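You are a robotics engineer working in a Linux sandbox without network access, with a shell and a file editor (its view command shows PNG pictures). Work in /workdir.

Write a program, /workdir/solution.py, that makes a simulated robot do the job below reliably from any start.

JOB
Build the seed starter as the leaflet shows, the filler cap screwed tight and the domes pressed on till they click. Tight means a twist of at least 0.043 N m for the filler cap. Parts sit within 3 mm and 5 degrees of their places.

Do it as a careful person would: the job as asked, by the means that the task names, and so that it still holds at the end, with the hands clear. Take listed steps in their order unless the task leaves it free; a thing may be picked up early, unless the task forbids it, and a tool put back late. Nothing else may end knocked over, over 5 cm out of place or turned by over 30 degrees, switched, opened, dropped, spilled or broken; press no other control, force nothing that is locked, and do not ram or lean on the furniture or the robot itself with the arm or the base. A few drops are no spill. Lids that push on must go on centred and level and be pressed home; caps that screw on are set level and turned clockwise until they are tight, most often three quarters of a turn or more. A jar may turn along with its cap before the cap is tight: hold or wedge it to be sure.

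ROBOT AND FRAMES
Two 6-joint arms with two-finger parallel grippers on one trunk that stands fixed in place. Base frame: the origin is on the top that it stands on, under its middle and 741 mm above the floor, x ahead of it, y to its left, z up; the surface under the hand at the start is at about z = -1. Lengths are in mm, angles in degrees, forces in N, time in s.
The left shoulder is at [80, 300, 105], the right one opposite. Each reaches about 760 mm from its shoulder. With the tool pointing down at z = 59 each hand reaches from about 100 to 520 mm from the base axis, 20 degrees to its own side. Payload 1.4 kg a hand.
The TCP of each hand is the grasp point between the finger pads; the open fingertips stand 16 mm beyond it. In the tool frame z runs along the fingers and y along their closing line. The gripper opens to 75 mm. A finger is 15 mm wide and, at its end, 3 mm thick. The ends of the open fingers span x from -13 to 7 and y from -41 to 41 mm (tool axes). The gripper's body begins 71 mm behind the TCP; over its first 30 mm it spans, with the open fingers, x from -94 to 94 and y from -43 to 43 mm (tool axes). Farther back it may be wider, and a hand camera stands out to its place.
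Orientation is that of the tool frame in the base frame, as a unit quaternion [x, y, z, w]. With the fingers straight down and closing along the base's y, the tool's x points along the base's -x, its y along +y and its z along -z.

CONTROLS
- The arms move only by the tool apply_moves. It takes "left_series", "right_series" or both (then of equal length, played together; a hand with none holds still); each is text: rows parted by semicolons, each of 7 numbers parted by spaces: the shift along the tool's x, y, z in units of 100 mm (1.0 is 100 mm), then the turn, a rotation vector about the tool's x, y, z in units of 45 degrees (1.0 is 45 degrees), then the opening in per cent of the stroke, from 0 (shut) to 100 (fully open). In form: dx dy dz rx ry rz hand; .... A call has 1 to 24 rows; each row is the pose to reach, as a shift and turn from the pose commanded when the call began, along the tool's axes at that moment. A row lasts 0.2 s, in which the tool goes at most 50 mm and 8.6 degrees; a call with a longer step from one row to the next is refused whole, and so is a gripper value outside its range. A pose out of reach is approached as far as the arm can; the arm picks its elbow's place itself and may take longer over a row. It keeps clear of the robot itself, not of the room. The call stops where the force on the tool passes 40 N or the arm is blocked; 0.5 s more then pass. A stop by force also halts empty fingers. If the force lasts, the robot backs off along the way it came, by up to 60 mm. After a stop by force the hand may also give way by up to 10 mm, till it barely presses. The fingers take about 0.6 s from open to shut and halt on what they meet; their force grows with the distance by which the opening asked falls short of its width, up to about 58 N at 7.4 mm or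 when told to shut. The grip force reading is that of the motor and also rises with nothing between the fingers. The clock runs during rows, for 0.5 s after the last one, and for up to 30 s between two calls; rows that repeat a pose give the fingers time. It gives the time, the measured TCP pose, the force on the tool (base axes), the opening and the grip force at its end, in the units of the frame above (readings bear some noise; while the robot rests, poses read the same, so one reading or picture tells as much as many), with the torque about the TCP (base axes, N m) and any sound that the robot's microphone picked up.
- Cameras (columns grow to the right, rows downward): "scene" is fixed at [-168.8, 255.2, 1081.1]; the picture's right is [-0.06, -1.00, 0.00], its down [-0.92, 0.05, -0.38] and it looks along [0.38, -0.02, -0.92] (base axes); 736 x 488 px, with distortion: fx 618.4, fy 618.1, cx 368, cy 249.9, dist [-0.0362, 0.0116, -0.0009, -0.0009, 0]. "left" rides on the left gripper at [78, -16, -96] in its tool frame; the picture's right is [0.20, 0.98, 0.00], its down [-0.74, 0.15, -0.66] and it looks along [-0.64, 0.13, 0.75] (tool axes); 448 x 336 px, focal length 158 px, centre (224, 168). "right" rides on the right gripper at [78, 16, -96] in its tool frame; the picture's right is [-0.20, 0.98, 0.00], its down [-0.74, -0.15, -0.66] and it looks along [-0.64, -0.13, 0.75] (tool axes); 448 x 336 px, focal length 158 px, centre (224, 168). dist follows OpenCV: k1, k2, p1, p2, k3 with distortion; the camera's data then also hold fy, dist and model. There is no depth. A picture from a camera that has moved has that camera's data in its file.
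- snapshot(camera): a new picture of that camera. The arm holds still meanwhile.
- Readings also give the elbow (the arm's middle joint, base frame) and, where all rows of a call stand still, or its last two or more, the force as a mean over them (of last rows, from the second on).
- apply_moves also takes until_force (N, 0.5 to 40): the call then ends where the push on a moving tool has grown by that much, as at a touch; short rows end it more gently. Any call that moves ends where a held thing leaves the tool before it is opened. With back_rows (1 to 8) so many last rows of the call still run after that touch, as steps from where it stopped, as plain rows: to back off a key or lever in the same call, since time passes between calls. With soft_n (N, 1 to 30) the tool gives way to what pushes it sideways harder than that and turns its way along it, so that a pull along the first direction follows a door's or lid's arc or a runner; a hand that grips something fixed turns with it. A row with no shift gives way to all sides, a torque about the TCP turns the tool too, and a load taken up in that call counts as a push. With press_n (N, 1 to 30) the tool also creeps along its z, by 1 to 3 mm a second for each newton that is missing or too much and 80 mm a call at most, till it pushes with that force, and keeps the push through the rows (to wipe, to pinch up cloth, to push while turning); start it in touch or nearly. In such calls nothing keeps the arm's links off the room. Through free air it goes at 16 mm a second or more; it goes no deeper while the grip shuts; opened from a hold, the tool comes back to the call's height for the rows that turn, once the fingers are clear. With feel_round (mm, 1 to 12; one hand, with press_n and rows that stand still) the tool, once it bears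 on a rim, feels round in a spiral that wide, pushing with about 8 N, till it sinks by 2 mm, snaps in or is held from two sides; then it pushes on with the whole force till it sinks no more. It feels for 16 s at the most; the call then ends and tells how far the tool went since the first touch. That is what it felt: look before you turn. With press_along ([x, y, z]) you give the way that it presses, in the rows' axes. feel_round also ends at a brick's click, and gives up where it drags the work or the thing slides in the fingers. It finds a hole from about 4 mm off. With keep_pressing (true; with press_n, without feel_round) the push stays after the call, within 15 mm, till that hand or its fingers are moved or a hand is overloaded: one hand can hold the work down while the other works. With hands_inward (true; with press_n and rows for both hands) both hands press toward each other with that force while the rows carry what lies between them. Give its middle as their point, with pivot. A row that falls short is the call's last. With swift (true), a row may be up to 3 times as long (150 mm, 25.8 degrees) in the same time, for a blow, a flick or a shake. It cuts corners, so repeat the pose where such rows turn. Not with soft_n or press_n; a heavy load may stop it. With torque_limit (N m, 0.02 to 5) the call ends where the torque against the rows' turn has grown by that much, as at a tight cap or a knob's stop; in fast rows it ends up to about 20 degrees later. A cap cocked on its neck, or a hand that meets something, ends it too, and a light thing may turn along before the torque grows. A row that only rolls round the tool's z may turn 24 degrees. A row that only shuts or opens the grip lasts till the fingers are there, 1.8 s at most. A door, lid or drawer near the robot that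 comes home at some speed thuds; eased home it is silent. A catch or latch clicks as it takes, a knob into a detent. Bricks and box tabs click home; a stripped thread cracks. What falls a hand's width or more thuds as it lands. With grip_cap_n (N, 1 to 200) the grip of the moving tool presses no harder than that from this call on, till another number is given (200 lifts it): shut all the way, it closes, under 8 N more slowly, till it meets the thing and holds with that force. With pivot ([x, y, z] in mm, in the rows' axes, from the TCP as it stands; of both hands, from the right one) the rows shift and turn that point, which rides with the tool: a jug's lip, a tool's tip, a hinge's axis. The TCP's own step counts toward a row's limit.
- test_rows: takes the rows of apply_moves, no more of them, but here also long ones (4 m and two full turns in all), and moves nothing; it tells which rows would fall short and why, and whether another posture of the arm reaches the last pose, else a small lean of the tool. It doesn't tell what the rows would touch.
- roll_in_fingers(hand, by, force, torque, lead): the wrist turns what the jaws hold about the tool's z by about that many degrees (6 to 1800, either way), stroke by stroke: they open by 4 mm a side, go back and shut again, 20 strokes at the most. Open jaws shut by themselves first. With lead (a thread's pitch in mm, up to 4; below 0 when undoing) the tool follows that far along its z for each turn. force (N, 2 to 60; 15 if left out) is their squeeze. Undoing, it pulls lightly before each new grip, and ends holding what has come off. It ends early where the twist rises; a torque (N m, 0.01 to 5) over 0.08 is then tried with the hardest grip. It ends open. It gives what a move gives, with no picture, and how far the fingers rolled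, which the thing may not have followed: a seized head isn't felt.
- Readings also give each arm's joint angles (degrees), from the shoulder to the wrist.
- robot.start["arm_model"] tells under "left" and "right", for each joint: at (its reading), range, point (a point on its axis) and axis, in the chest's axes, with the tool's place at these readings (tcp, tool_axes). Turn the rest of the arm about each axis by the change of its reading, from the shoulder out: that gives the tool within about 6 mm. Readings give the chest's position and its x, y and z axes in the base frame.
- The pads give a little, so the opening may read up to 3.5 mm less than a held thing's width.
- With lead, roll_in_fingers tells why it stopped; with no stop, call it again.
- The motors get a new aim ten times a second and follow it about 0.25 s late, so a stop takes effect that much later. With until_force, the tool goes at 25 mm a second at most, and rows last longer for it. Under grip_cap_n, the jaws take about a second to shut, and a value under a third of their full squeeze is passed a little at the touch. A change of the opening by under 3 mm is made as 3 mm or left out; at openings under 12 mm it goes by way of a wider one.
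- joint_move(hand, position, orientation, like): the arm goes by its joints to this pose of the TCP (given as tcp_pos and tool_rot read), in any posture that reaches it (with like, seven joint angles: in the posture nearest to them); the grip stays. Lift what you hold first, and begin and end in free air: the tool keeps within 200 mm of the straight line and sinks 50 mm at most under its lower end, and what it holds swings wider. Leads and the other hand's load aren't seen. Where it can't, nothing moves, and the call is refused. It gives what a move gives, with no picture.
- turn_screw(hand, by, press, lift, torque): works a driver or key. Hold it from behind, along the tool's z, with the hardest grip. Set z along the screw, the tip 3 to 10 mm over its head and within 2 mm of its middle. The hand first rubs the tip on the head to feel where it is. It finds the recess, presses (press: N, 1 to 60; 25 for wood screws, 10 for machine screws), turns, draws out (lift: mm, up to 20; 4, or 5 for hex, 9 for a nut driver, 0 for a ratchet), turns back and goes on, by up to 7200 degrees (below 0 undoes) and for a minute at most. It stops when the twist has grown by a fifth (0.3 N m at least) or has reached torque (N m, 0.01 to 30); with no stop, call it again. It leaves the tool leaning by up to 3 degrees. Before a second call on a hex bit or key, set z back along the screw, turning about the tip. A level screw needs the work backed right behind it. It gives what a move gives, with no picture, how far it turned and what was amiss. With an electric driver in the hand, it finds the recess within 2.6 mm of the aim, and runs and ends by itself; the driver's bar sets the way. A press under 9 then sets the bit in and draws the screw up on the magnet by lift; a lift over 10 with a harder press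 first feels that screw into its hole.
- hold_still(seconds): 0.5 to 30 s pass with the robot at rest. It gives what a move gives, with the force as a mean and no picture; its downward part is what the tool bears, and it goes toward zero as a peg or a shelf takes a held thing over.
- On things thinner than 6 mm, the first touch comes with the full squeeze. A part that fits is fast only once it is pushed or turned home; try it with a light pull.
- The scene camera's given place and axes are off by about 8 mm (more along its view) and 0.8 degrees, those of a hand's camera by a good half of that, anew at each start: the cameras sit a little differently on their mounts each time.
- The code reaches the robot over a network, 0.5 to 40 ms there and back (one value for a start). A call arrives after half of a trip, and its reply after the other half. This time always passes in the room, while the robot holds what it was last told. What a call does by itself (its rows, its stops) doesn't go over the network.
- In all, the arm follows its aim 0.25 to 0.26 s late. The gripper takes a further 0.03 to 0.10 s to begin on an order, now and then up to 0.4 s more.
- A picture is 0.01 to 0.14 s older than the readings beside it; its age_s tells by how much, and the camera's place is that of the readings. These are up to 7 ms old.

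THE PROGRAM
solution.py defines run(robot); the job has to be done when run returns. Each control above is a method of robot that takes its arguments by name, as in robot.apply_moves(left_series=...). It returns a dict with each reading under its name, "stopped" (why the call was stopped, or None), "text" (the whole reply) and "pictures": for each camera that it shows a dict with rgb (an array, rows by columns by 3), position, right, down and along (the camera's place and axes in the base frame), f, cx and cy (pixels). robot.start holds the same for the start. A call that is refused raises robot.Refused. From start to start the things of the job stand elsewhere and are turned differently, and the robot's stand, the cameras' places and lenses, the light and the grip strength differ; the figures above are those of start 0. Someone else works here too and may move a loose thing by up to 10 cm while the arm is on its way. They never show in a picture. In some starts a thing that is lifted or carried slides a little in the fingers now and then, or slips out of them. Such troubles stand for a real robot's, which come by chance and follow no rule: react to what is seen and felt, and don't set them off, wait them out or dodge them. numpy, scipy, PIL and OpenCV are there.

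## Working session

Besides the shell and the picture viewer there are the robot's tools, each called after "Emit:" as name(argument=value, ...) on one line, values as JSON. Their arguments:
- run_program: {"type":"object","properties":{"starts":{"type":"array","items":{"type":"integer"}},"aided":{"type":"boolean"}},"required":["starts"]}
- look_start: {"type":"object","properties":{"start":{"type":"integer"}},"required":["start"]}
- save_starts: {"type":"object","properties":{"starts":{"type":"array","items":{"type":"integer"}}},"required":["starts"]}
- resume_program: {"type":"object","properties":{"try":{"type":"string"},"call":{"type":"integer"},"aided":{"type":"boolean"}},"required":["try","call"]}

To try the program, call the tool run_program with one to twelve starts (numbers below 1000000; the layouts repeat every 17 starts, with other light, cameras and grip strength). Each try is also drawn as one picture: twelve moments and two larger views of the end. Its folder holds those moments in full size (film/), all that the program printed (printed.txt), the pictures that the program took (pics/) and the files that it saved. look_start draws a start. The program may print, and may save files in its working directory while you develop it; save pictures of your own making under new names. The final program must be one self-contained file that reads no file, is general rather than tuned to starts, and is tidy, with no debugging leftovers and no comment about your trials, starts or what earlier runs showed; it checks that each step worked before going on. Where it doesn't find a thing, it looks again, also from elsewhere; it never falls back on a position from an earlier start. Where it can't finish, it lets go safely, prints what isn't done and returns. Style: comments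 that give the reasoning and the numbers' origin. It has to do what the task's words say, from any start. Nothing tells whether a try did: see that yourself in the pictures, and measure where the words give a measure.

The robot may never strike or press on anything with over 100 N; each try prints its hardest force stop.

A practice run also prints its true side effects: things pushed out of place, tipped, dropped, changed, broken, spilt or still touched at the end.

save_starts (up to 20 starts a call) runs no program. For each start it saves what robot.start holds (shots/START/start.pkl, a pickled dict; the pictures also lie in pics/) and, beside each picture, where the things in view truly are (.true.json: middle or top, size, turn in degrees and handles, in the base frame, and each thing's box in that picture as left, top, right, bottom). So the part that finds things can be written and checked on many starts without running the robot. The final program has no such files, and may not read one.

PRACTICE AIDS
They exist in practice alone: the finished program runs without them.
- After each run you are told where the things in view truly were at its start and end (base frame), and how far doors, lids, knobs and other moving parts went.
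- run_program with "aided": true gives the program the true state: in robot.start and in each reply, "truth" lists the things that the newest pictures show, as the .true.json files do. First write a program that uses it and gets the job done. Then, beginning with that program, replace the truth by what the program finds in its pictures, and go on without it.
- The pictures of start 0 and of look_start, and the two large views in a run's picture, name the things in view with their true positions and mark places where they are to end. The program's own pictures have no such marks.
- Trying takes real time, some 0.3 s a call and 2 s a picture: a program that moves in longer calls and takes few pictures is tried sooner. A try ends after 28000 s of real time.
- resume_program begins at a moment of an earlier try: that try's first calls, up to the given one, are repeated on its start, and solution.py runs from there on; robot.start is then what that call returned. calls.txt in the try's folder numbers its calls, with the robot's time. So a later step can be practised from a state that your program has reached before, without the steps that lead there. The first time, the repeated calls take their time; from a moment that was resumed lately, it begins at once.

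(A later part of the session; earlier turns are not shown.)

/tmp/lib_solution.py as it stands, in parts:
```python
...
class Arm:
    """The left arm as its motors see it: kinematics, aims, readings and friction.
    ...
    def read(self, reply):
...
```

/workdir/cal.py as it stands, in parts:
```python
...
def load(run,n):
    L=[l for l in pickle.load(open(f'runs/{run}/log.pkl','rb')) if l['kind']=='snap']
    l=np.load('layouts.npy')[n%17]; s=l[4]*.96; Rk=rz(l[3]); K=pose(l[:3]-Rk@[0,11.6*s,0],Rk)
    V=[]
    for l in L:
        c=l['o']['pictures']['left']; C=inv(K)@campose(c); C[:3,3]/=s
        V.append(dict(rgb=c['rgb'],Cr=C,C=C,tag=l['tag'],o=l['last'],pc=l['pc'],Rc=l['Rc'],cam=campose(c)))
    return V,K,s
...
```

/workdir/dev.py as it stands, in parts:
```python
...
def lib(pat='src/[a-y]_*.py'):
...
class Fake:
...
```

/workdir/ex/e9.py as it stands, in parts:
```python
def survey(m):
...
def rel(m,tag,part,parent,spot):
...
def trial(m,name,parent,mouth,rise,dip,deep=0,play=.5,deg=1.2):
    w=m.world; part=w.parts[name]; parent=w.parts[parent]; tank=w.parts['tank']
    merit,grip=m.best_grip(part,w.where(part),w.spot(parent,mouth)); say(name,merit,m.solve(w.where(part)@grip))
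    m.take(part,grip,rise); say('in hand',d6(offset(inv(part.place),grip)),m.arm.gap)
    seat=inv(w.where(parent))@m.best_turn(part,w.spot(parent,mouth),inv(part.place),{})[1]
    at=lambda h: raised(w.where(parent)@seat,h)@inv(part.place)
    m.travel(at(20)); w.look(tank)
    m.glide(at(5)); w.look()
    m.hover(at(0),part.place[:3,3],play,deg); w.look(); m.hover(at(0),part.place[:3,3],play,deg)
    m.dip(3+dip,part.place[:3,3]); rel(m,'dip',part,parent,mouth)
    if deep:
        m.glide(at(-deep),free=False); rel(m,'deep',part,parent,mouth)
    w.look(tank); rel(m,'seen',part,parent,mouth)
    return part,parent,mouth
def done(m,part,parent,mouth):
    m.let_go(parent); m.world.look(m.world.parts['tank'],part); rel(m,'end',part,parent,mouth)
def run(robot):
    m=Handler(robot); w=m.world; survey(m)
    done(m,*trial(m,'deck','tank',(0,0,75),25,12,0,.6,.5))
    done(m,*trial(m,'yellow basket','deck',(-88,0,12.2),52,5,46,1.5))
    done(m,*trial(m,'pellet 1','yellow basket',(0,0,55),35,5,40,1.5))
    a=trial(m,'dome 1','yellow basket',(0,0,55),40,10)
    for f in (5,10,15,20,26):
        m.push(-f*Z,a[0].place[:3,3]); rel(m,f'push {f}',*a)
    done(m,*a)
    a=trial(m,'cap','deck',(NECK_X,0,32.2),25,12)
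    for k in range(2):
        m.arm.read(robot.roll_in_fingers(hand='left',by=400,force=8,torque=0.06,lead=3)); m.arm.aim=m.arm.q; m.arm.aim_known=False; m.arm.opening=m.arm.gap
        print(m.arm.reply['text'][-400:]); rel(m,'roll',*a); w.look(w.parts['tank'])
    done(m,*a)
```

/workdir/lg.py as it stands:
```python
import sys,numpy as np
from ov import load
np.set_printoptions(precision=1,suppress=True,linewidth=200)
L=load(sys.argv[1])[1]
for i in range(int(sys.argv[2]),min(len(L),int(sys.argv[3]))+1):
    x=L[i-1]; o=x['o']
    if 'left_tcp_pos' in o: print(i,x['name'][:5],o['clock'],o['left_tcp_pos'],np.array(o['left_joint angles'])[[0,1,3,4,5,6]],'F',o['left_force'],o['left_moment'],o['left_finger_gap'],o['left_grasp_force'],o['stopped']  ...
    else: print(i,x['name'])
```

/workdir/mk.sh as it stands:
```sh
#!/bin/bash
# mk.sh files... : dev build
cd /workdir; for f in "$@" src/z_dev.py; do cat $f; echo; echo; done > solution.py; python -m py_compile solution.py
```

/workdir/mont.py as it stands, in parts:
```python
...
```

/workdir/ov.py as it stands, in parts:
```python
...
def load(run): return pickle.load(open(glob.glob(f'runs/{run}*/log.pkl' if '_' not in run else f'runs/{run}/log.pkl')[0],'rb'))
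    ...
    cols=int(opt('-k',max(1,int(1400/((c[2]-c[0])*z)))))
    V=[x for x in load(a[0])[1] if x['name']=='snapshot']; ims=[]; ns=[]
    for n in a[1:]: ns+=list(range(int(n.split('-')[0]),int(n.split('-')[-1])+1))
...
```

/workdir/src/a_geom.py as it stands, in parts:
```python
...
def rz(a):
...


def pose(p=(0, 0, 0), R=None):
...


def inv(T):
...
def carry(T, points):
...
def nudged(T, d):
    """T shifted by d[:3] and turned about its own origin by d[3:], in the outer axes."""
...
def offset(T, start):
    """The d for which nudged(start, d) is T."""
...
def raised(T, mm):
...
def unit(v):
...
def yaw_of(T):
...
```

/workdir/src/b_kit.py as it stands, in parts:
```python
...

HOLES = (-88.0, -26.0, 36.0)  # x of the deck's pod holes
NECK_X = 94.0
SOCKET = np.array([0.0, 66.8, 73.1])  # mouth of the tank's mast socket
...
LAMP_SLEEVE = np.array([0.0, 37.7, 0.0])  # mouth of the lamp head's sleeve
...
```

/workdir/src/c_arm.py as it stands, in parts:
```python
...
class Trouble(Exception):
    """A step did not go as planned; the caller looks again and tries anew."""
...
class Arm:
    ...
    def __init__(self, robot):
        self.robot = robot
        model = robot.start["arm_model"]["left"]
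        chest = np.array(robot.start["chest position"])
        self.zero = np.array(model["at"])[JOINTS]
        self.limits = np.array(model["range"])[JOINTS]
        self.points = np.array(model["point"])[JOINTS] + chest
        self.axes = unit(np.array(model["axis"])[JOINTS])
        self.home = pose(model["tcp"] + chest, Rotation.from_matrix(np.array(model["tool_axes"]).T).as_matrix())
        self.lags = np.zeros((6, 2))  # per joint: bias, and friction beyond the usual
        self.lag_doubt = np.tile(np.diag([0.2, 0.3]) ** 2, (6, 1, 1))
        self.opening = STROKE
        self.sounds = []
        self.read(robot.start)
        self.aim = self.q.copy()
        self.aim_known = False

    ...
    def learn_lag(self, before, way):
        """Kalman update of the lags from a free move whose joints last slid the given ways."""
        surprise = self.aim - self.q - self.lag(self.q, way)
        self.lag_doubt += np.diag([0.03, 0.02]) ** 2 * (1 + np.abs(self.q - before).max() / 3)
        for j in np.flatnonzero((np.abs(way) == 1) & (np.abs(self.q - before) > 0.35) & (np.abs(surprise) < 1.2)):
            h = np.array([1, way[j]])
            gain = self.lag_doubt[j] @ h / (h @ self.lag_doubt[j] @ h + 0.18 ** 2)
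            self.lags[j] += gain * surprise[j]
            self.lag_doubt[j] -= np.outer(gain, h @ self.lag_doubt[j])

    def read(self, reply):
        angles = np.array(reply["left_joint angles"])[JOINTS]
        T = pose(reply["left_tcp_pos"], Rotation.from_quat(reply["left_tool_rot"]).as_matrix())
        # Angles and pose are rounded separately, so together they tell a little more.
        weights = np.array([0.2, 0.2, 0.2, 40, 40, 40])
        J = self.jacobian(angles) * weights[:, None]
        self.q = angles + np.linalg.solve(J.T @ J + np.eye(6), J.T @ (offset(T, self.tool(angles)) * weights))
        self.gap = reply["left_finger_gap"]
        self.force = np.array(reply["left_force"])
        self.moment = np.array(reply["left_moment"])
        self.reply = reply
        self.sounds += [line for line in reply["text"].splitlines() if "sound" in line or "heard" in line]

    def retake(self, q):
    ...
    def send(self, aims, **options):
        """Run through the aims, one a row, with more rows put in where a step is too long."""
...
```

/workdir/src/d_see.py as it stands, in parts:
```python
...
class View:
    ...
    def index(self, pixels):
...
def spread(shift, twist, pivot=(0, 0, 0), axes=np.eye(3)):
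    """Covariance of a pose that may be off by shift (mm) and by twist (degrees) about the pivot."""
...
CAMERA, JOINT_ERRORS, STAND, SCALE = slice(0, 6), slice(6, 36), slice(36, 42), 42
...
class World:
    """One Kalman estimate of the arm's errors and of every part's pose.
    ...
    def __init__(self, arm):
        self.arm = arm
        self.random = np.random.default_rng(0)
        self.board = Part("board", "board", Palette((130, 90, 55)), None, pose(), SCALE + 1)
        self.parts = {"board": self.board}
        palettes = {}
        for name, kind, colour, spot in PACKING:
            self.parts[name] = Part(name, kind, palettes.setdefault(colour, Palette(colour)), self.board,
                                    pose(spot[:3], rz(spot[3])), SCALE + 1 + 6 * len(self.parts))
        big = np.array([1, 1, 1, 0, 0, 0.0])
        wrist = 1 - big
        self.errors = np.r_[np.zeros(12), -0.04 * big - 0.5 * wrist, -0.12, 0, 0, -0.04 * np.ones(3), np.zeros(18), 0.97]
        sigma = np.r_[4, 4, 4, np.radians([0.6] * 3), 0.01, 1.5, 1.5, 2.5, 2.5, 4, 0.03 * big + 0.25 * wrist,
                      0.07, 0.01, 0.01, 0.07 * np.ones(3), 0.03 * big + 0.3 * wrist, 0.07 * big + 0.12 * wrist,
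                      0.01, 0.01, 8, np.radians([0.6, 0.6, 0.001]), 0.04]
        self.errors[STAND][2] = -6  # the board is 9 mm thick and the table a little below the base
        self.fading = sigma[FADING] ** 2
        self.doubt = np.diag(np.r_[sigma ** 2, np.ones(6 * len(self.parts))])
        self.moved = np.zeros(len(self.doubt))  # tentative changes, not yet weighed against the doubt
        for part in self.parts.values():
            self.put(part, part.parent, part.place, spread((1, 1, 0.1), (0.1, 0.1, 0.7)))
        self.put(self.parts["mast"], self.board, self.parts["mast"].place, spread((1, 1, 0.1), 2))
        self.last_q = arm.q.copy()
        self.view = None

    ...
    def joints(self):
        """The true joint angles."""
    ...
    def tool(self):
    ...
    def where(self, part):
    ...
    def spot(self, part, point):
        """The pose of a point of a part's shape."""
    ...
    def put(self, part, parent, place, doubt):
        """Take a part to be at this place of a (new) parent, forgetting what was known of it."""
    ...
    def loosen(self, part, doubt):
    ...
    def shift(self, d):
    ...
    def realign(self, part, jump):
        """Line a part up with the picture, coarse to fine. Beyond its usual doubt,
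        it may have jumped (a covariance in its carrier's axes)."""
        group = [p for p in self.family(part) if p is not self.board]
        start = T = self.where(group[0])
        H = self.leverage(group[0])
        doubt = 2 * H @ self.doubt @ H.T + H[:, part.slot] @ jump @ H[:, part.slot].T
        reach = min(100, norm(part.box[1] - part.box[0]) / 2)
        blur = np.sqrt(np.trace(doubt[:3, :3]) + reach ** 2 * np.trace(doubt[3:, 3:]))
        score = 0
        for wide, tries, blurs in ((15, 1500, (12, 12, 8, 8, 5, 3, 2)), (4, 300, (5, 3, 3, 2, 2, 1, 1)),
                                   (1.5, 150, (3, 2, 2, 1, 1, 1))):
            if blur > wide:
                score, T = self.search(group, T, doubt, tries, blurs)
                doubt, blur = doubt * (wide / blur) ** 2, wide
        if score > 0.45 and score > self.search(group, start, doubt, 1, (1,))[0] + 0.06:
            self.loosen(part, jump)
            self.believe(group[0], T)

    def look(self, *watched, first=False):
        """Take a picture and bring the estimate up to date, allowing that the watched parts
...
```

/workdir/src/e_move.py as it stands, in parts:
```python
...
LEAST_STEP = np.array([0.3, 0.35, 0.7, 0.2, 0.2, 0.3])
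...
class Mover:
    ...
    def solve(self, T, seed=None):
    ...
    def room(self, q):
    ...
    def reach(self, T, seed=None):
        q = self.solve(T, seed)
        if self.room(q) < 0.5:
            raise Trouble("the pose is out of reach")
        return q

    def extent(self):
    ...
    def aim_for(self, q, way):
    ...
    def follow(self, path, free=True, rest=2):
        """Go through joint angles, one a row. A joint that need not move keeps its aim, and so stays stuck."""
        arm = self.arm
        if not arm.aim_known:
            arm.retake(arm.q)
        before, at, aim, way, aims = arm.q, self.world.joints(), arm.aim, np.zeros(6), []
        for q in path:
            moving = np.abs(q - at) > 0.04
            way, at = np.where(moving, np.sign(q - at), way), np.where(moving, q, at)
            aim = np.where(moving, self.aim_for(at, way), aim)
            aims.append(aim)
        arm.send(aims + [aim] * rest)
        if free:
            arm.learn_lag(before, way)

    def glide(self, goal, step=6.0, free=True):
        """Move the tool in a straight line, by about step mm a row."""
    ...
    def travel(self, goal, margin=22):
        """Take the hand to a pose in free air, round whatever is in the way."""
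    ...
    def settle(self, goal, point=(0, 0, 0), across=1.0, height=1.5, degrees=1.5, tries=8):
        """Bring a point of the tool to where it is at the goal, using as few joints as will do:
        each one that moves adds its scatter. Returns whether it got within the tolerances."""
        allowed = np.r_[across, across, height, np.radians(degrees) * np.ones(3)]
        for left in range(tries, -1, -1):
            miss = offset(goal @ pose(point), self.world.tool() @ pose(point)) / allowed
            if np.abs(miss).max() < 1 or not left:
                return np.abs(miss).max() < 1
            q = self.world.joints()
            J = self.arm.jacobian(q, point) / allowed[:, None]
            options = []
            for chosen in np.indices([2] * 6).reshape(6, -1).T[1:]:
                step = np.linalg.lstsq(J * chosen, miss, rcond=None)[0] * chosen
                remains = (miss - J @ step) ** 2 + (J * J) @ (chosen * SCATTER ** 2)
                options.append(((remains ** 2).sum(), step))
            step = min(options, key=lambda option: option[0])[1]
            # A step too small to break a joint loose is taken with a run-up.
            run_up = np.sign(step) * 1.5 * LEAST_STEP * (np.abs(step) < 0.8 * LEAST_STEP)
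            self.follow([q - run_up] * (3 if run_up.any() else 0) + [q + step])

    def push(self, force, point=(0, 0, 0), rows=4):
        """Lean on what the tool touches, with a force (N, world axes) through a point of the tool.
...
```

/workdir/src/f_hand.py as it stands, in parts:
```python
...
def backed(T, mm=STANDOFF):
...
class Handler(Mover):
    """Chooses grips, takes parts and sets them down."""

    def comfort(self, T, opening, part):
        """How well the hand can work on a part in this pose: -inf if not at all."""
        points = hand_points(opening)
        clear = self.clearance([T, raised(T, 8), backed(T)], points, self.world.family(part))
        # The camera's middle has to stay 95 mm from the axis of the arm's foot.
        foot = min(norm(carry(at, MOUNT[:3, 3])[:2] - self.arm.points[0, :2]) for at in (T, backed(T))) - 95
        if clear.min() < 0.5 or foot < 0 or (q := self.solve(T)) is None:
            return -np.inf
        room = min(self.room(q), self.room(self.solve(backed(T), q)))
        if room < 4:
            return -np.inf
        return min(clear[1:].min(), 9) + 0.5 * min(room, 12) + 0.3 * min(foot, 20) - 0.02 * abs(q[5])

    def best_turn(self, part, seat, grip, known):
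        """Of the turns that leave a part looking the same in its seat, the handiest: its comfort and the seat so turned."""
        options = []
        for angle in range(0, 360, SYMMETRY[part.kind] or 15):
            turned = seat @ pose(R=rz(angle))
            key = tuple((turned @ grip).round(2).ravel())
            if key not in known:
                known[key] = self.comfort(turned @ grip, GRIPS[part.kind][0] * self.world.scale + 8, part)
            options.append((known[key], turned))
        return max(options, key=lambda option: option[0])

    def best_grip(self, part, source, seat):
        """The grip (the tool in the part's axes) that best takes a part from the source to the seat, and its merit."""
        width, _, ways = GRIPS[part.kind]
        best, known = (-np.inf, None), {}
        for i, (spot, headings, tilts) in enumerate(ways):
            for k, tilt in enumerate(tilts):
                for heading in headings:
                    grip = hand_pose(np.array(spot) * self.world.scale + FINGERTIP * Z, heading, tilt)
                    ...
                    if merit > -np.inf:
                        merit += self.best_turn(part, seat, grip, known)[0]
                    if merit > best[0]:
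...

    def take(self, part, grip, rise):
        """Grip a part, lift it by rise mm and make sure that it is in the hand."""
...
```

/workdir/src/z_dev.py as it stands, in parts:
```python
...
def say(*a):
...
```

Emit:
run_program(starts=[4])

```text
start 4: the program ran to its end; ended at 238 s after 147 calls; force stops 0; side effects: none; picture: runs/014_start4/film.png
truly, at the start (base frame, mm): mini pump middle [256.0, 523.0, 35.0], turned -96.0 degrees; pod deck middle [247.0, 333.0, 19.0], turned -96.0 degrees; yellow pod basket middle [215.0, 152.0, 33.0], turned -96.0 degrees; peat pellet middle [309.0, 142.0, 32.0], turned -96.0 degrees; purple pod basket middle [208.0, 87.0, 33.0], turned -96.0 degrees; peat pellet middle [302.0, 76.0, 32.0], turned -96.0 degrees; orange pod basket middle [201.0, 21.0, 33.0], turned -96.0 degrees; peat pellet middle [295.0, 11.0, 32.0], turned -96.0 degrees; lamp mast middle [453.0, 501.0, 103.0], turned -96.0 degrees; lamp head middle [365.0, 604.0, 17.0], turned 174.0 degrees; filler cap middle [345.0, 513.0, 11.0], turned -96.0 degrees; pod dome middle [403.0, 131.0, 19.0], turned -96.0 degrees; pod dome middle [396.0, 66.0, 19.0], turned -96.0 degrees; pod dome middle [389.0, 1.0, 19.0], turned -96.0 degrees; planter tank middle [400.0, 317.0, 41.0], turned -96.0 degrees; potting board middle [334.0, 324.0, 20.0], turned -96.0 degrees
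truly, at the end (base frame, mm): mini pump middle [256.0, 523.0, 35.0], turned -96.0 degrees; pod deck middle [388.0, 318.0, 87.0], turned -96.0 degrees; yellow pod basket middle [398.0, 405.0, 71.0], turned 8.0 degrees; peat pellet middle [399.0, 405.0, 76.0], turned -33.0 degrees; purple pod basket middle [208.0, 87.0, 33.0], turned -96.0 degrees; peat pellet middle [302.0, 76.0, 32.0], turned -96.0 degrees; orange pod basket middle [201.0, 21.0, 33.0], turned -96.0 degrees; peat pellet middle [295.0, 11.0, 32.0], turned -96.0 degrees; lamp mast middle [453.0, 501.0, 103.0], turned -96.0 degrees; lamp head middle [365.0, 604.0, 17.0], turned 174.0 degrees; filler cap middle [345.0, 513.0, 11.0], turned -96.0 degrees; pod dome middle [398.0, 405.0, 108.0], turned -142.0 degrees; pod dome middle [396.0, 66.0, 19.0], turned -96.0 degrees; pod dome middle [389.0, 1.0, 19.0], turned -96.0 degrees; planter tank middle [400.0, 317.0, 41.0], turned -96.0 degrees; guest tray leaflet middle [541.0, -252.0, 127.0], turned -96.0 degrees
yellow basket 39.03 [ 42.1 -19.  133.9  50.   77.2 -37.4]
[65] in hand [ 1.4  0.5  0.5  0.6 -0.8 -0. ] 47.40
[74] dip yellow basket [ 0.6 -0.  -3.3] tilt 1.00 yaw 105.12 F [-0.8 -1.1  0.6] gap 47.40 14.70
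[75] deep yellow basket [ -0.3  -1.  -41.5] tilt 0.51 yaw 105.00 F [3.9 1.  5.1] gap 47.40 14.70
[76] seen yellow basket [ -2.3   2.  -42.1] tilt 1.15 yaw 104.67 F [3.9 1.  5.1] gap 47.40 14.70
[80] end yellow basket [ -2.    1.3 -43.2] tilt 0.65 yaw 104.59 F [-0.1  1.5 -2.8] gap 56.40 0.10
[80] pellet 1 40.82 [ 33.4  -2.9 121.4  42.1  88.7  -2.8]
[88] in hand [-0.5 -1.6 -1.4  0.5  0.3 -0.2] 27.50
[95] dip pellet 1 [ 0.1  0.2 -7.3] tilt 2.12 yaw -44.77 F [-0.3 -1.2  1.3] gap 27.50 6.50
[96] deep pellet 1 [ -0.7  -1.2 -39.7] tilt 0.55 yaw -44.99 F [3.9 1.8 2.3] gap 27.50 5.80
[97] seen pellet 1 [ -2.3  -0.9 -39.7] tilt 0.63 yaw -44.82 F [3.9 1.8 2.3] gap 27.50 5.80
[101] end pellet 1 [ -4.   -3.  -41.4] tilt 9.64 yaw -45.30 F [-0.2  1.  -3.3] gap 36.60 0.10
[101] dome 1 37.92 [ 29.2  27.8  92.6  63.1 109.6  98.2]
[110] in hand [ 1.6 -0.1 -1.3  0.3 -1.2  0.1] 45.60
[137] dip dome 1 [ 0.  -0.1 -2.7] tilt 1.48 yaw -150.36 F [-1.4 -1.4  5.5] gap 46.90 12.10
[138] seen dome 1 [-1.4 -0.5 -2.4] tilt 1.54 yaw -150.01 F [-1.4 -1.4  5.5] gap 46.90 12.10
[139] push 5 dome 1 [-1.3 -0.6 -2.6] tilt 1.56 yaw -150.03 F [-0.9  0.2  6. ] gap 46.90 12.20
[140] push 10 dome 1 [-1.2 -0.2 -3. ] tilt 1.55 yaw -149.97 F [-0.4 -0.2 10.9] gap 46.90 12.60
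[141] push 15 dome 1 [-1.5 -1.1 -3.7] tilt 1.65 yaw -150.01 F [-1.1 -0.3 16. ] gap 46.90 11.80
[142] push 20 dome 1 [-3.  -0.9 -7.5] tilt 2.22 yaw -150.01 F [ 0.1  1.7 20.7] gap 46.90 11.70
[143] push 26 dome 1 [ -3.9  -2.2 -11.5] tilt 3.04 yaw -150.12 F [ 0.3  0.2 25.5] gap 46.90 12.10
[147] end dome 1 [-2.1 -1.  -4.3] tilt 0.96 yaw -150.19 F [ 0.4  1.2 -2.4] gap 55.90 0.00
[147] Traceback (most recent call last):
  File "solution.py", line 1390, in run
    try: _run(Recorder(robot))
         ~~~~^^^^^^^^^^^^^^^^^
  File "solution.py", line 1338, in run
    a=trial(m,'cap','deck',(NECK_X,0,32.2),25,12)
  File "solution.py", line 1315, in trial
    merit,grip=m.best_grip(part,w.where(part),w.spot(parent,mouth)); say(name,merit,m.solve(w.where(part)@grip))
                                                                                            ~~~~~~~~~~~~~^~~~~
ValueError: matmul: Input operand 1 does not have enough dimensions (has 0, gufunc core with signature (n?,k),(k,m?)->(n?,m?) requires 1)

147 calls 39 pics 368 s cpu 24
```

```bash
cd /workdir && tail -n +8 runs/014_start4/notes.txt | grep -v "push\|Trace\|File\|^ " | cut -c1-150 | awk '!/look#[0-9]+ 0\.[0-9]+$/' | head -60; python ov.py 014 18 22 23 31 36 39 -z 2 -c 110,80,340,300
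```

```text
[15] deck 36.08 [-22.3  -7.8 133.7  47.7  86.6 -28.6]
[19] settle True 0 [ 0.7  0.  -0.7  0.1 -0.2 -0.2] -> [ 0.7  0.  -0.7  0.1 -0.2 -0.2]
[20] settle True 0 [ 0.7  0.8 -0.4  0.  -0.1  0.1] -> [ 0.7  0.8 -0.4  0.  -0.1  0.1]
[23] look#10 0.78 deck:433/0.82/0.81
[23] in hand [-0.1 -1.   0.4 -0.4 -0.1  0. ] 21.90
[25] look#11 0.81 deck:433/0.81/0.83
[27] look#12 0.80 deck:434/0.81/0.83
[37] settle False 10 [ 2.  -0.8  0.3 -0.2 -1.   0.2] -> [ 1.3  0.2  2.4  0.1 -1.   0. ]
[38] look#13 0.81 deck:434/0.82/0.83
[48] settle False 10 [ 1.2  0.3  2.8  0.  -1.   0. ] -> [ 1.4  0.3  2.7  0.  -1.1  0. ]
[49] dip deck [ 0.2 -1.1 -5.9] tilt 1.54 yaw 0.03 F [-7.3 -2.2  5.6] gap 21.90 40.50
[50] look#14 0.81 deck:433/0.79/0.83
[50] seen deck [-0.3 -0.3 -5.7] tilt 0.16 yaw -0.11 F [-7.3 -2.2  5.6] gap 21.90 40.50
[54] end deck [-0.2 -0.5 -5. ] tilt 0.23 yaw -0.08 F [-0.2 -1.3 -3.8] gap 30.90 0.10
[54] yellow basket 39.03 [ 42.1 -19.  133.9  50.   77.2 -37.4]
[58] settle True 0 [-0.  -0.2 -1.5  0.4  0.1 -0.1] -> [-0.  -0.2 -1.5  0.4  0.1 -0.1]
[62] settle False 3 [ 1.8  0.2  0.7  0.1 -0.6 -0.1] -> [ 1.7  0.5  1.   0.  -0.5 -0.1]
[65] look#18 0.78 yellow basket:130/0.72/0.92
[65] in hand [ 1.4  0.5  0.5  0.6 -0.8 -0. ] 47.40
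[67] look#19 0.81 yellow basket:129/0.68/0.94
[69] look#20 0.78 yellow basket:129/0.68/0.96
[72] settle True 3 [ 1.  -0.2 -3.3  0.1 -0.6 -0.2] -> [ 0.6  0.7 -1.   0.3 -0.4 -0.1]
[73] look#21 0.79 yellow basket:129/0.68/0.96
[73] settle True 0 [ 0.7  0.5 -1.3  0.2 -0.3 -0. ] -> [ 0.7  0.5 -1.3  0.2 -0.3 -0. ]
[74] dip yellow basket [ 0.6 -0.  -3.3] tilt 1.00 yaw 105.12 F [-0.8 -1.1  0.6] gap 47.40 14.70
[75] deep yellow basket [ -0.3  -1.  -41.5] tilt 0.51 yaw 105.00 F [3.9 1.  5.1] gap 47.40 14.70
[76] look#22 0.79 yellow basket:83/0.72/0.94
[76] seen yellow basket [ -2.3   2.  -42.1] tilt 1.15 yaw 104.67 F [3.9 1.  5.1] gap 47.40 14.70
[80] end yellow basket [ -2.    1.3 -43.2] tilt 0.65 yaw 104.59 F [-0.1  1.5 -2.8] gap 56.40 0.10
[80] pellet 1 40.82 [ 33.4  -2.9 121.4  42.1  88.7  -2.8]
[84] settle True 0 [-0.6 -0.6  1.2 -0.  -0.2  0. ] -> [-0.6 -0.6  1.2 -0.  -0.2  0. ]
[85] settle True 0 [-0.7 -1.1 -0.5  0.  -0.1  0.1] -> [-0.7 -1.1 -0.5  0.  -0.1  0.1]
[88] look#26 0.82 pellet 1:65/0.91/0.84
[88] in hand [-0.5 -1.6 -1.4  0.5  0.3 -0.2] 27.50
[90] look#27 0.84 pellet 1:64/0.88/0.86
[92] look#28 0.83 pellet 1:64/0.90/0.84
[93] settle True 1 [ 1.6  0.2 -1.5  0.5 -0.9 -0.4] -> [ 0.4 -0.2  1.2  0.7 -0.9 -0.2]
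[94] look#29 0.83 pellet 1:64/0.90/0.88
[94] settle True 0 [ 0.2  0.   1.   0.8 -0.9 -0.2] -> [ 0.2  0.   1.   0.8 -0.9 -0.2]
[95] dip pellet 1 [ 0.1  0.2 -7.3] tilt 2.12 yaw -44.77 F [-0.3 -1.2  1.3] gap 27.50 6.50
[96] deep pellet 1 [ -0.7  -1.2 -39.7] tilt 0.55 yaw -44.99 F [3.9 1.8 2.3] gap 27.50 5.80
[97] look#30 0.80 pellet 1:32/0.90/0.91
[97] seen pellet 1 [ -2.3  -0.9 -39.7] tilt 0.63 yaw -44.82 F [3.9 1.8 2.3] gap 27.50 5.80
[101] end pellet 1 [ -4.   -3.  -41.4] tilt 9.64 yaw -45.30 F [-0.2  1.  -3.3] gap 36.60 0.10
[101] dome 1 37.92 [ 29.2  27.8  92.6  63.1 109.6  98.2]
[106] settle True 0 [ 0.8 -0.6  1.3 -0.2 -0.3  0.3] -> [ 0.8 -0.6  1.3 -0.2 -0.3  0.3]
[107] settle True 0 [ 0.3  0.1  0.1 -0.  -0.  -0. ] -> [ 0.3  0.1  0.1 -0.  -0.  -0. ]
[110] look#34 0.84 dome 1:43/0.93/0.72
[110] in hand [ 1.6 -0.1 -1.3  0.3 -1.2  0.1] 45.60
[113] look#35 0.81 dome 1:45/0.85/0.78
[115] look#36 0.80 dome 1:37/0.79/0.76
[125] settle False 10 [ 0.6  0.2 -1.7  0.4 -1.1 -0.1] -> [ 1.7  0.4 -0.3  0.5 -1.2  0.4]
[126] look#37 0.80 dome 1:44/0.84/0.75
[136] settle False 10 [ 1.7  0.6 -0.5  0.5 -1.3  0.4] -> [ 1.4  0.8 -0.3  0.6 -1.2  0.1]
[137] dip dome 1 [ 0.  -0.1 -2.7] tilt 1.48 yaw -150.36 F [-1.4 -1.4  5.5] gap 46.90 12.10
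[138] look#38 0.79 dome 1:44/0.83/0.80
[138] seen dome 1 [-1.4 -0.5 -2.4] tilt 1.54 yaw -150.01 F [-1.4 -1.4  5.5] gap 46.90 12.10
[142] EXTRA apply_moves {'heard': 'snap'}
[147] end dome 1 [-2.1 -1.  -4.3] tilt 0.96 yaw -150.19 F [ 0.4  1.2 -2.4] gap 55.90 0.00
ValueError: matmul: Input operand 1 does not have enough dimensions (has 0, gufunc core with signature (n?,k),(k,m?)->(n?,m?) requires 1)
```

View /workdir/v/a.png

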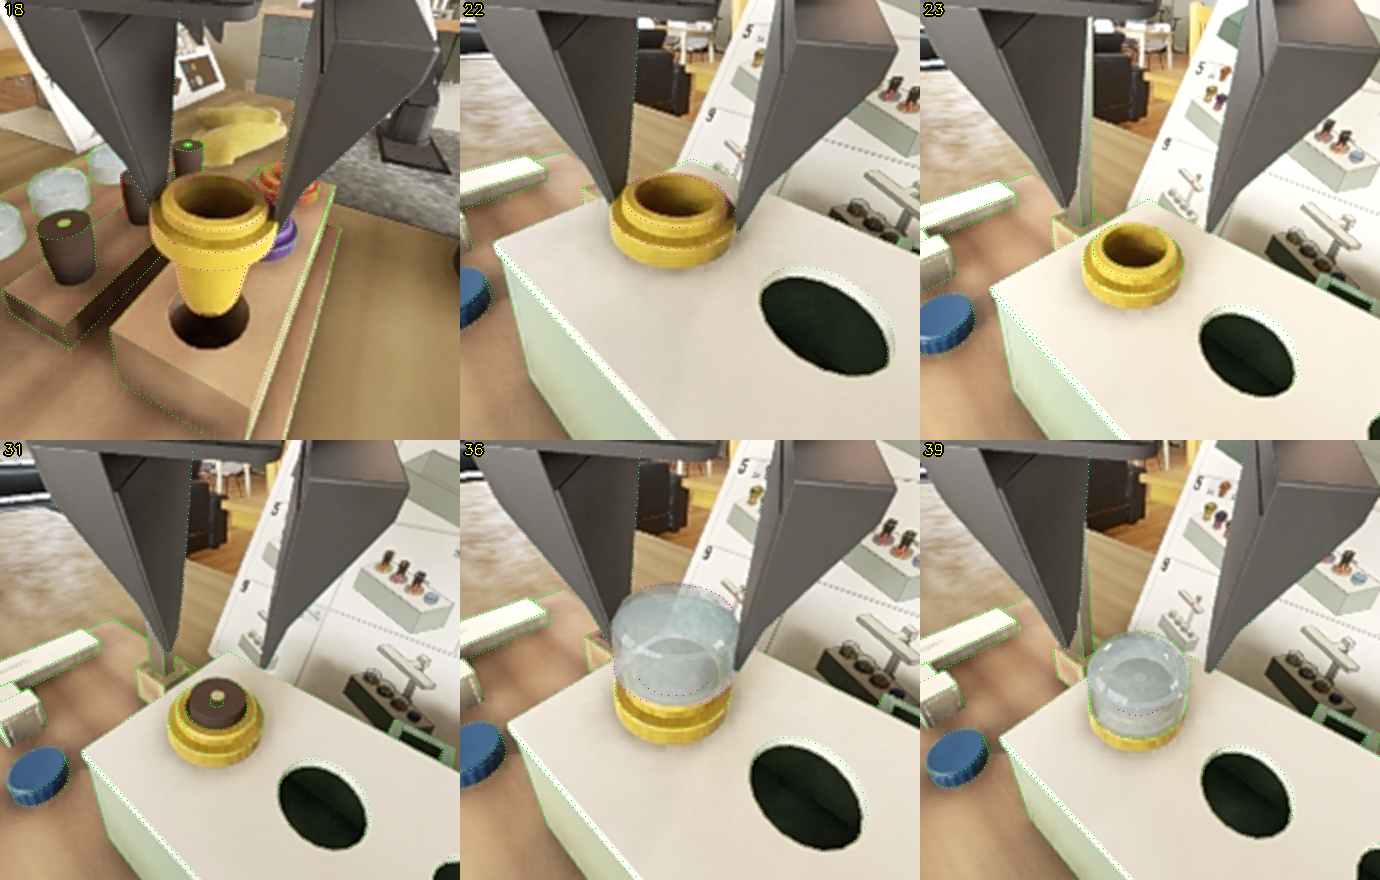

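```bash
cd /workdir && cat > t.py <<'E'
from dev import *
from ov import load
S=lib('src/[a-d]_*.py')
for run in ('012_start0','013_start4','014_start4'):
  try: start,L=load(run)
  except Exception: continue
  for s0 in (0.97,1.03):
    r=Fake(start); a=S.Arm(r); w=S.World(a); d=np.zeros(len(w.doubt)); w.errors[42]=1; d[42]=s0-1; w.shift(d); w.moved[:]=0; out=[]
    w.put(w.board,None,S.pose((345,375,0),S.rz(-90)),S.spread((25,50,.01),(.01,.01,5)))
    for x in L:
        if x['name']!='snapshot': a.read(x['o']); continue
        a.aim=x['aim']; r.next=x['o']; w.look(first=not out); out.append(f'{w.scale*250:.1f}+-{np.sqrt(w.doubt[42,42])*250:.1f}')
        if len(out)==9: break
    print(run,*out,w.errors[7:12],w.errors[:3],-w.errors[38])
E
python t.py
```

```text
013_start4 242.3+-7.1 250.2+-5.0 248.5+-3.4 248.3+-2.5 248.4+-2.3 247.9+-1.6 247.7+-1.6 248.1+-1.3 248.5+-1.2 [-0.19  0.41  0.09 -0.28  2.23] [-4.95 -3.3   4.04] 3.650833641635243
013_start4 249.8+-7.0 254.5+-3.2 252.3+-2.0 251.2+-1.7 251.2+-1.6 249.9+-1.2 249.8+-1.2 249.5+-1.1 249.6+-1.0 [-0.07  0.37  0.03 -0.3   2.27] [-4.97 -3.38  4.05] 2.4471898454263217
014_start4 242.3+-7.1 249.6+-5.0 248.5+-3.5 248.4+-2.6 248.4+-2.4 247.9+-1.7 247.8+-1.6 247.7+-0.9 247.3+-0.8 [-0.17  0.1   0.49 -0.3   2.26] [-4.93 -3.46  4.03] 6.659189642874866
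014_start4 249.8+-7.0 254.2+-3.2 252.3+-2.0 251.4+-1.7 251.3+-1.6 250.1+-1.3 249.9+-1.2 249.1+-1.0 248.6+-0.9 [-0.16 -0.15  0.7  -0.33  2.12] [-5.   -3.56  4.05] 6.465412199976823
```

```bash
cd /workdir && python ov.py 014 33 34 35 36 38 39 -z 4 -c 170,130,285,250
```

```text
(no output)
```

View /workdir/v/a.png

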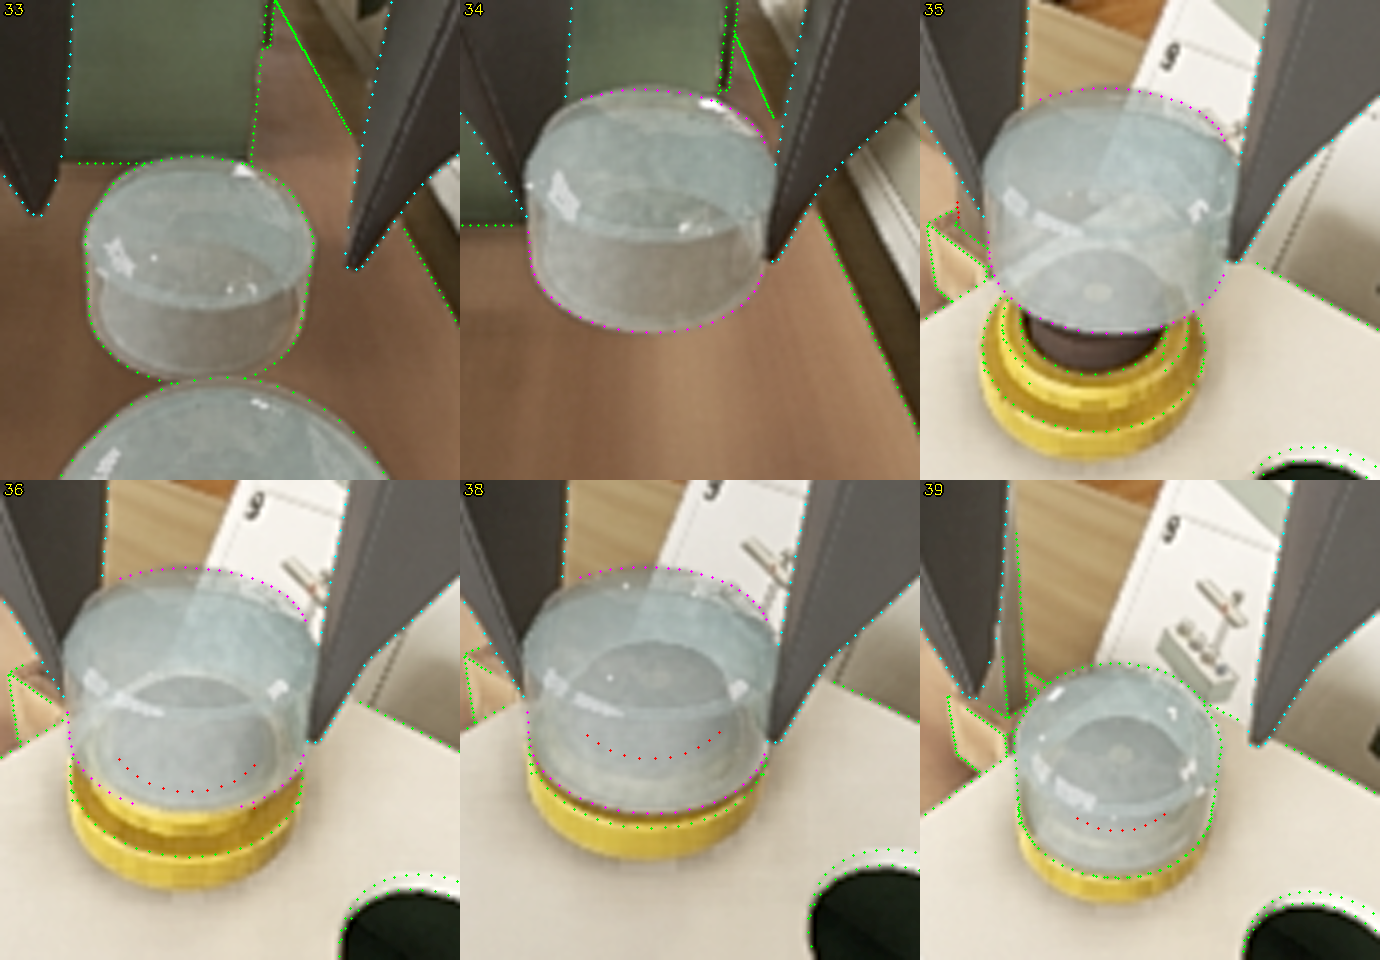

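```bash
cd /workdir && python lg.py 014 28 34; python lg.py 014 116 124
```

```text
28 apply 55.6 [392.9, 376.9, 101.3] [-11.4  18.1  88.1  66.9  88.2 -20. ] F [4.5, -0.9, -0.7] [0.15, 0.11, 0.06] 21.9 39.7 
29 apply 56.7 [393.4, 376.9, 101.5] [-11.4  18.   88.1  66.8  88.2 -19.9] F [3.0, 0.7, -1.0] [0.16, -0.08, 0.05] 21.9 40.6 
30 apply 58.5 [393.4, 376.8, 101.5] [-11.3  18.   88.2  66.8  88.2 -19.9] F [3.0, -0.5, 0.5] [0.1, -0.02, 0.08] 21.9 40.1 
31 apply 59.6 [393.6, 376.3, 101.7] [-11.3  18.   88.2  66.8  88.2 -19.5] F [4.5, 0.8, 0.3] [0.1, 0.05, -0.06] 21.9 39.7 
32 apply 60.8 [393.6, 376.3, 101.7] [-11.3  18.   88.2  66.8  88.2 -19.5] F [5.0, 1.3, -0.3] [0.1, 0.04, -0.11] 21.9 40.5 
33 apply 61.9 [393.6, 376.4, 101.6] [-11.4  18.   88.2  66.7  88.2 -19.5] F [4.3, 0.4, -0.1] [0.08, 0.1, -0.08] 21.9 40.2 
34 apply 63.0 [393.6, 376.4, 101.6] [-11.4  18.   88.2  66.7  88.2 -19.5] F [4.6, 0.7, -0.1] [0.09, 0.08, -0.08] 21.9 40.1 
116 apply 197.5 [395.7, 407.6, 116.2] [-17.   11.3  93.6  58.   92.6   3.4] F [-0.3, -1.8, 1.1] [-0.09, 0.05, 0.01] 46.9 12.4 
117 apply 198.6 [395.8, 408.0, 117.0] [-17.   11.2  93.6  58.   92.7   3.3] F [3.9, -0.1, 0.9] [-0.1, 0.03, 0.0] 46.9 11.9 
118 apply 199.8 [396.6, 408.2, 118.7] [-17.   10.9  93.6  57.8  92.9   3.9] F [5.8, 0.3, 1.6] [-0.07, 0.02, -0.07] 46.9 11.9 
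119 apply 201.5 [396.3, 406.6, 118.4] [-17.   11.   93.6  58.   92.4   4. ] F [4.0, 0.5, 1.6] [0.06, 0.1, -0.03] 46.9 11.7 
120 apply 203.2 [396.5, 406.1, 119.9] [-17.   10.6  93.6  58.   92.1   3.8] F [5.1, 0.9, 2.2] [0.08, 0.12, -0.07] 46.9 11.8 
121 apply 204.4 [395.9, 406.8, 120.0] [-17.   10.7  93.6  58.   92.1   2.8] F [3.8, 0.6, 1.3] [-0.01, 0.1, 0.08] 46.9 12.0 
122 apply 205.5 [396.0, 406.5, 119.9] [-17.   10.6  93.7  57.9  92.1   3.2] F [4.3, 1.8, 1.7] [0.04, 0.13, -0.04] 46.9 11.8 
123 apply 206.7 [396.0, 406.5, 119.9] [-17.   10.6  93.7  57.9  92.1   3.2] F [5.9, 0.9, 1.5] [0.03, 0.12, -0.01] 46.9 12.1 
124 apply 207.8 [396.0, 406.5, 119.9] [-17.   10.6  93.7  57.9  92.1   3.2] F [5.2, 1.1, 1.1] [0.05, 0.12, -0.01] 46.9 12.5 
```

```bash
cd /workdir && python - <<'E'
s=open('/workdir/src/c_arm.py').read()
s=s.replace("(np.abs(way) == 1) & (np.abs(self.q - before) > 0.35) & (np.abs(surprise) < 1.2)","(way != 0) & (np.abs(surprise) < 1.5)")
s=s.replace('''        self.sounds += [line for line in reply["text"].splitlines() if "sound" in line or "heard" in line]
''','''        self.sounds += str(reply.get("heard") or "")
''').replace("self.sounds = []",'self.sounds = ""')
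open('/workdir/src/c_arm.py','w').write(s)
s=open('/workdir/src/e_move.py').read()
s=s.replace('''        before, at, aim, way, aims = arm.q, self.world.joints(), arm.aim, np.zeros(6), []
        for q in path:
            moving = np.abs(q - at) > 0.04
            way, at = np.where(moving, np.sign(q - at), way), np.where(moving, q, at)
            aim = np.where(moving, self.aim_for(at, way), aim)
            aims.append(aim)
        arm.send(aims + [aim] * rest)
        if free:
            arm.learn_lag(before, way)
''','''        before, at, aim, aims = arm.q, self.world.joints(), arm.aim, []
        run = np.zeros(6)  # how far each joint has gone since it last turned back
        for q in path:
            step = np.where(np.abs(q - at) > 0.02, q - at, 0)
            run, at = np.where(step * run < 0, 0, run) + step, at + step
            aim = np.where(step != 0, self.aim_for(at, np.sign(run)), aim)
            aims.append(aim)
        arm.send(aims + [aim] * rest)
        if free:
            arm.learn_lag(before, np.sign(run) * (np.abs(run) > 1.3 * LEAST_STEP))
''')
s=s.replace("np.sign(step) * 1.5 * LEAST_STEP * (np.abs(step) < 0.8 * LEAST_STEP)","np.sign(step) * 1.7 * LEAST_STEP * (np.abs(step) < 1.3 * LEAST_STEP)")
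s=s.replace('''        q = self.solve(T, seed)
        if self.room(q) < 0.5:
            raise Trouble("the pose is out of reach")
        return q
''','''        """Joint angles for a pose. High up the wrist cannot point straight down, so it may lean outward there."""
        side = unit(np.cross(T[:3, 3] - self.arm.points[0], Z))
        lean = 0
        while lean < 20 and (q := self.solve(nudged(T, np.r_[0, 0, 0, side * np.radians(lean)]), seed)) is not None:
            if self.room(q) > 1.8:
                return q
            lean += max(0.2, 0.6 * (2 - self.room(q)))
        raise Trouble("the pose is out of reach")
''')
open('/workdir/src/e_move.py','w').write(s)
s=open('/workdir/src/d_see.py').read()
s=s.replace('''        doubt = 2 * H @ self.doubt @ H.T + H[:, part.slot] @ jump @ H[:, part.slot].T
''','''        usual = 2 * H @ self.doubt @ H.T
        doubt = usual + H[:, part.slot] @ jump @ H[:, part.slot].T
''')
s=s.replace('''            self.loosen(part, jump)
''','''            d = offset(T, start)
            if d @ np.linalg.solve(usual + spread(0.3, 0.3), d) > 12:
                self.loosen(part, jump)
''')
s=s.replace('''        self.moved = np.zeros''','''        self.moved = np.zeros''')
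s=s.replace("pose(spot[:3], rz(spot[3])), SCALE + 1 + 6 * len(self.parts))","pose(np.array(spot[:3]) * USUAL_SCALE, rz(spot[3])), SCALE + 1 + 6 * len(self.parts))").replace("np.zeros(18), 0.97]","np.zeros(18), USUAL_SCALE]")
open('/workdir/src/d_see.py','w').write(s)
s=open('/workdir/src/b_kit.py').read()
s=s.replace("HOLES = (-88.0","USUAL_SCALE = 0.97\nHOLES = (-88.0")
open('/workdir/src/b_kit.py','w').write(s)
E
grep -n "USUAL_SCALE" src/*.py; cat > t.py <<'E'
from dev import *
from ov import load
S=lib('src/[a-d]_*.py')
for run in ('013_start4','014_start4'):
    start,L=load(run)
    r=Fake(start); a=S.Arm(r); w=S.World(a); out=[]
    w.put(w.board,None,S.pose((345,375,0),S.rz(-90)),S.spread((25,50,.01),(.01,.01,5)))
    for x in L:
        if x['name']!='snapshot': a.read(x['o']); continue
        a.aim=x['aim']; r.next=x['o']; w.look(first=not out); out.append(f'{w.scale*250:.1f}+-{np.sqrt(w.doubt[42,42])*250:.1f}')
        if len(out)==9: break
    print(run,*out,w.errors[7:12],w.errors[:3],-w.errors[38])
lay=np.load('layouts.npy')
for s in (0,1,3,4,5,6,8,13):
    L=pickle.load(open(f'runs/010_start{s}/log.pkl','rb'))
    r=Fake(L[0]); a=S.Arm(r); w=S.World(a); w.put(w.board,None,S.pose((345,375,0),S.rz(-90)),S.spread((25,50,.01),(.01,.01,5))); ms=[]
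    for k in range(1,5):
        aim,rep,snap=L[k]; a.read(rep); a.aim=aim; r.next=snap; ms.append(w.look(first=k==1))
    print(s,np.array(ms),round(w.scale*250-lay[s,4]*240,1),round(np.sqrt(w.doubt[42,42])*250,1),round(-w.errors[38]-lay[s,2],1))
E
python t.py
```

```text
src/b_kit.py:7:USUAL_SCALE = 0.97
src/d_see.py:181:                                    pose(np.array(spot[:3]) * USUAL_SCALE, rz(spot[3])), SCALE + 1 + 6 * len(self.parts))
src/d_see.py:184:        self.errors = np.r_[np.zeros(12), -0.04 * big - 0.5 * wrist, -0.12, 0, 0, -0.04 * np.ones(3), np.zeros(18), USUAL_SCALE]
013_start4 242.2+-7.1 253.7+-3.0 249.8+-1.5 249.7+-1.1 250.4+-0.8 250.0+-0.7 249.8+-0.6 249.7+-0.6 249.7+-0.6 [ 0.1  -0.1   0.35 -0.35  2.35] [-5.04 -3.45  4.05] 3.7828455907831677
014_start4 242.2+-7.1 253.5+-3.0 250.1+-1.5 249.9+-1.1 250.4+-0.8 250.0+-0.7 249.7+-0.6 249.1+-0.5 248.8+-0.5 [ 0.06  0.3   0.09 -0.35  2.23] [-5.06 -3.61  4.06] 3.676937541475159
0 [0.82 0.82 0.81 0.82] -0.3 1.3 -0.1
1 [0.86 0.87 0.84 0.84] 0.8 1.4 -0.3
3 [0.82 0.82 0.79 0.81] 0.6 1.3 2.7
4 [0.85 0.82 0.81 0.81] 0.8 1.5 1.7
5 [0.83 0.85 0.82 0.84] -0.3 1.4 2.6
6 [0.74 0.77 0.74 0.72] -0.7 1.5 1.4
8 [0.79 0.75 0.76 0.78] 0.0 1.5 2.8
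13 [0.82 0.82 0.81 0.81] 1.7 1.4 -0.6
```

```bash
cd /workdir && python - <<'E'
s=open('/workdir/src/f_hand.py').read()
s=s.replace('''    def comfort(self, T, opening, part):
        """How well the hand can work on a part in this pose: -inf if not at all."""''','''    def comfort(self, T, opening, part, rise=15):
        """How well the hand can work on a part in this pose and up to rise mm above it: -inf if not at all."""''')
s=s.replace('''        room = min(self.room(q), self.room(self.solve(backed(T), q)))
        if room < 4:''','''        room = min(self.room(q), self.room(self.solve(raised(T, rise), q)))
        if self.room(q) < 2 or room < -3:''')
s=s.replace("GRIPS[part.kind][0] * self.world.scale + 8, part)","GRIPS[part.kind][0] * self.world.scale + 8, part, rise)")
s=s.replace("def best_turn(self, part, seat, grip, known)","def best_turn(self, part, seat, rise, grip, known)").replace("def best_grip(self, part, source, seat)","def best_grip(self, part, source, seat, rise=15)").replace("self.best_turn(part, seat, grip, known)","self.best_turn(part, seat, rise, grip, known)")
open('/workdir/src/f_hand.py','w').write(s)
s=open('/workdir/ex/e9.py').read()
s=s.replace("m.best_turn(part,w.spot(parent,mouth),inv","m.best_turn(part,w.spot(parent,mouth),5,inv").replace("m.best_grip(part,w.where(part),w.spot(parent,mouth))","m.best_grip(part,w.where(part),w.spot(parent,mouth),5)")
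s=s.replace("part.place[:3,3]","tip(m,part)")
s=s[:s.index("def run(robot)")]+'''def tip(m,part): return carry(part.place,LAMP_SLEEVE*m.world.scale*(part.kind=='lamp'))
def pin(m,name,spot): p=m.world.parts[name]; m.world.put(p,p.parent,pose(np.array(spot)*m.world.scale),spread((.6,.6,.2),(.1,.1,.3)))
def run(robot):
    m=Handler(robot); w=m.world; survey(m)
    if w.where(w.board)[1,3]<380:
      done(m,*trial(m,'deck','tank',(0,0,75),25,12,0,.6,.5)); pin(m,'deck',(0,0,67.2))
      a=trial(m,'cap','deck',(NECK_X,0,32.2),25,12)
      for k in range(3):
        m.arm.read(robot.roll_in_fingers(hand='left',by=300,force=8,torque=0.06,lead=3)); m.arm.aim=m.arm.q; m.arm.aim_known=False; m.arm.opening=m.arm.gap
        rel(m,'roll',*a)
        if not k: w.put(a[0],a[1],pose(np.array((NECK_X,0,22))*w.scale),spread((1,1,3),2))
        w.look(w.parts['tank'],a[0]); rel(m,'seen',*a)
      m.glide(backed(w.tool()))
    else:
      a=trial(m,'mast','tank',SOCKET,50,8,0,.4,.8)
      for k in range(4):
        m.glide(raised(w.tool(),-20),free=False); rel(m,'down',*a)
      for f in (10,20): m.push(-f*Z,tip(m,a[0])); rel(m,f'push {f}',*a)
      done(m,*a)
      lamp=w.parts['lamp']; mid=w.spot(w.board,(-238,-70,0))@pose((0,50,0),rz(-10))
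      merit,grip=m.best_grip(lamp,w.where(lamp),mid); say(merit,grip[:3,3])
      m.take(lamp,grip,30); m.travel(raised(mid,25)@inv(lamp.place)); w.look(); m.glide(raised(mid,-2)@inv(lamp.place),free=False); done(m,lamp,w.board,(-238,-20,0))
      w.put(lamp,w.board,pose((*lamp.place[:2,3],0),rz(yaw_of(lamp.place))),spread((2,2,.1),(.1,.1,1)))
      a=trial(m,'lamp','mast',(0,-37.7,200),30,8,26,.4,.8)
      for f in (10,20): m.push(-f*Z,tip(m,a[0])); rel(m,f'push {f}',*a)
      done(m,*a)
'''
open('/workdir/ex/e9.py','w').write(s)
E
./mk.sh src/[a-f]_*.py ex/e9.py
```

```text
(no output)
```

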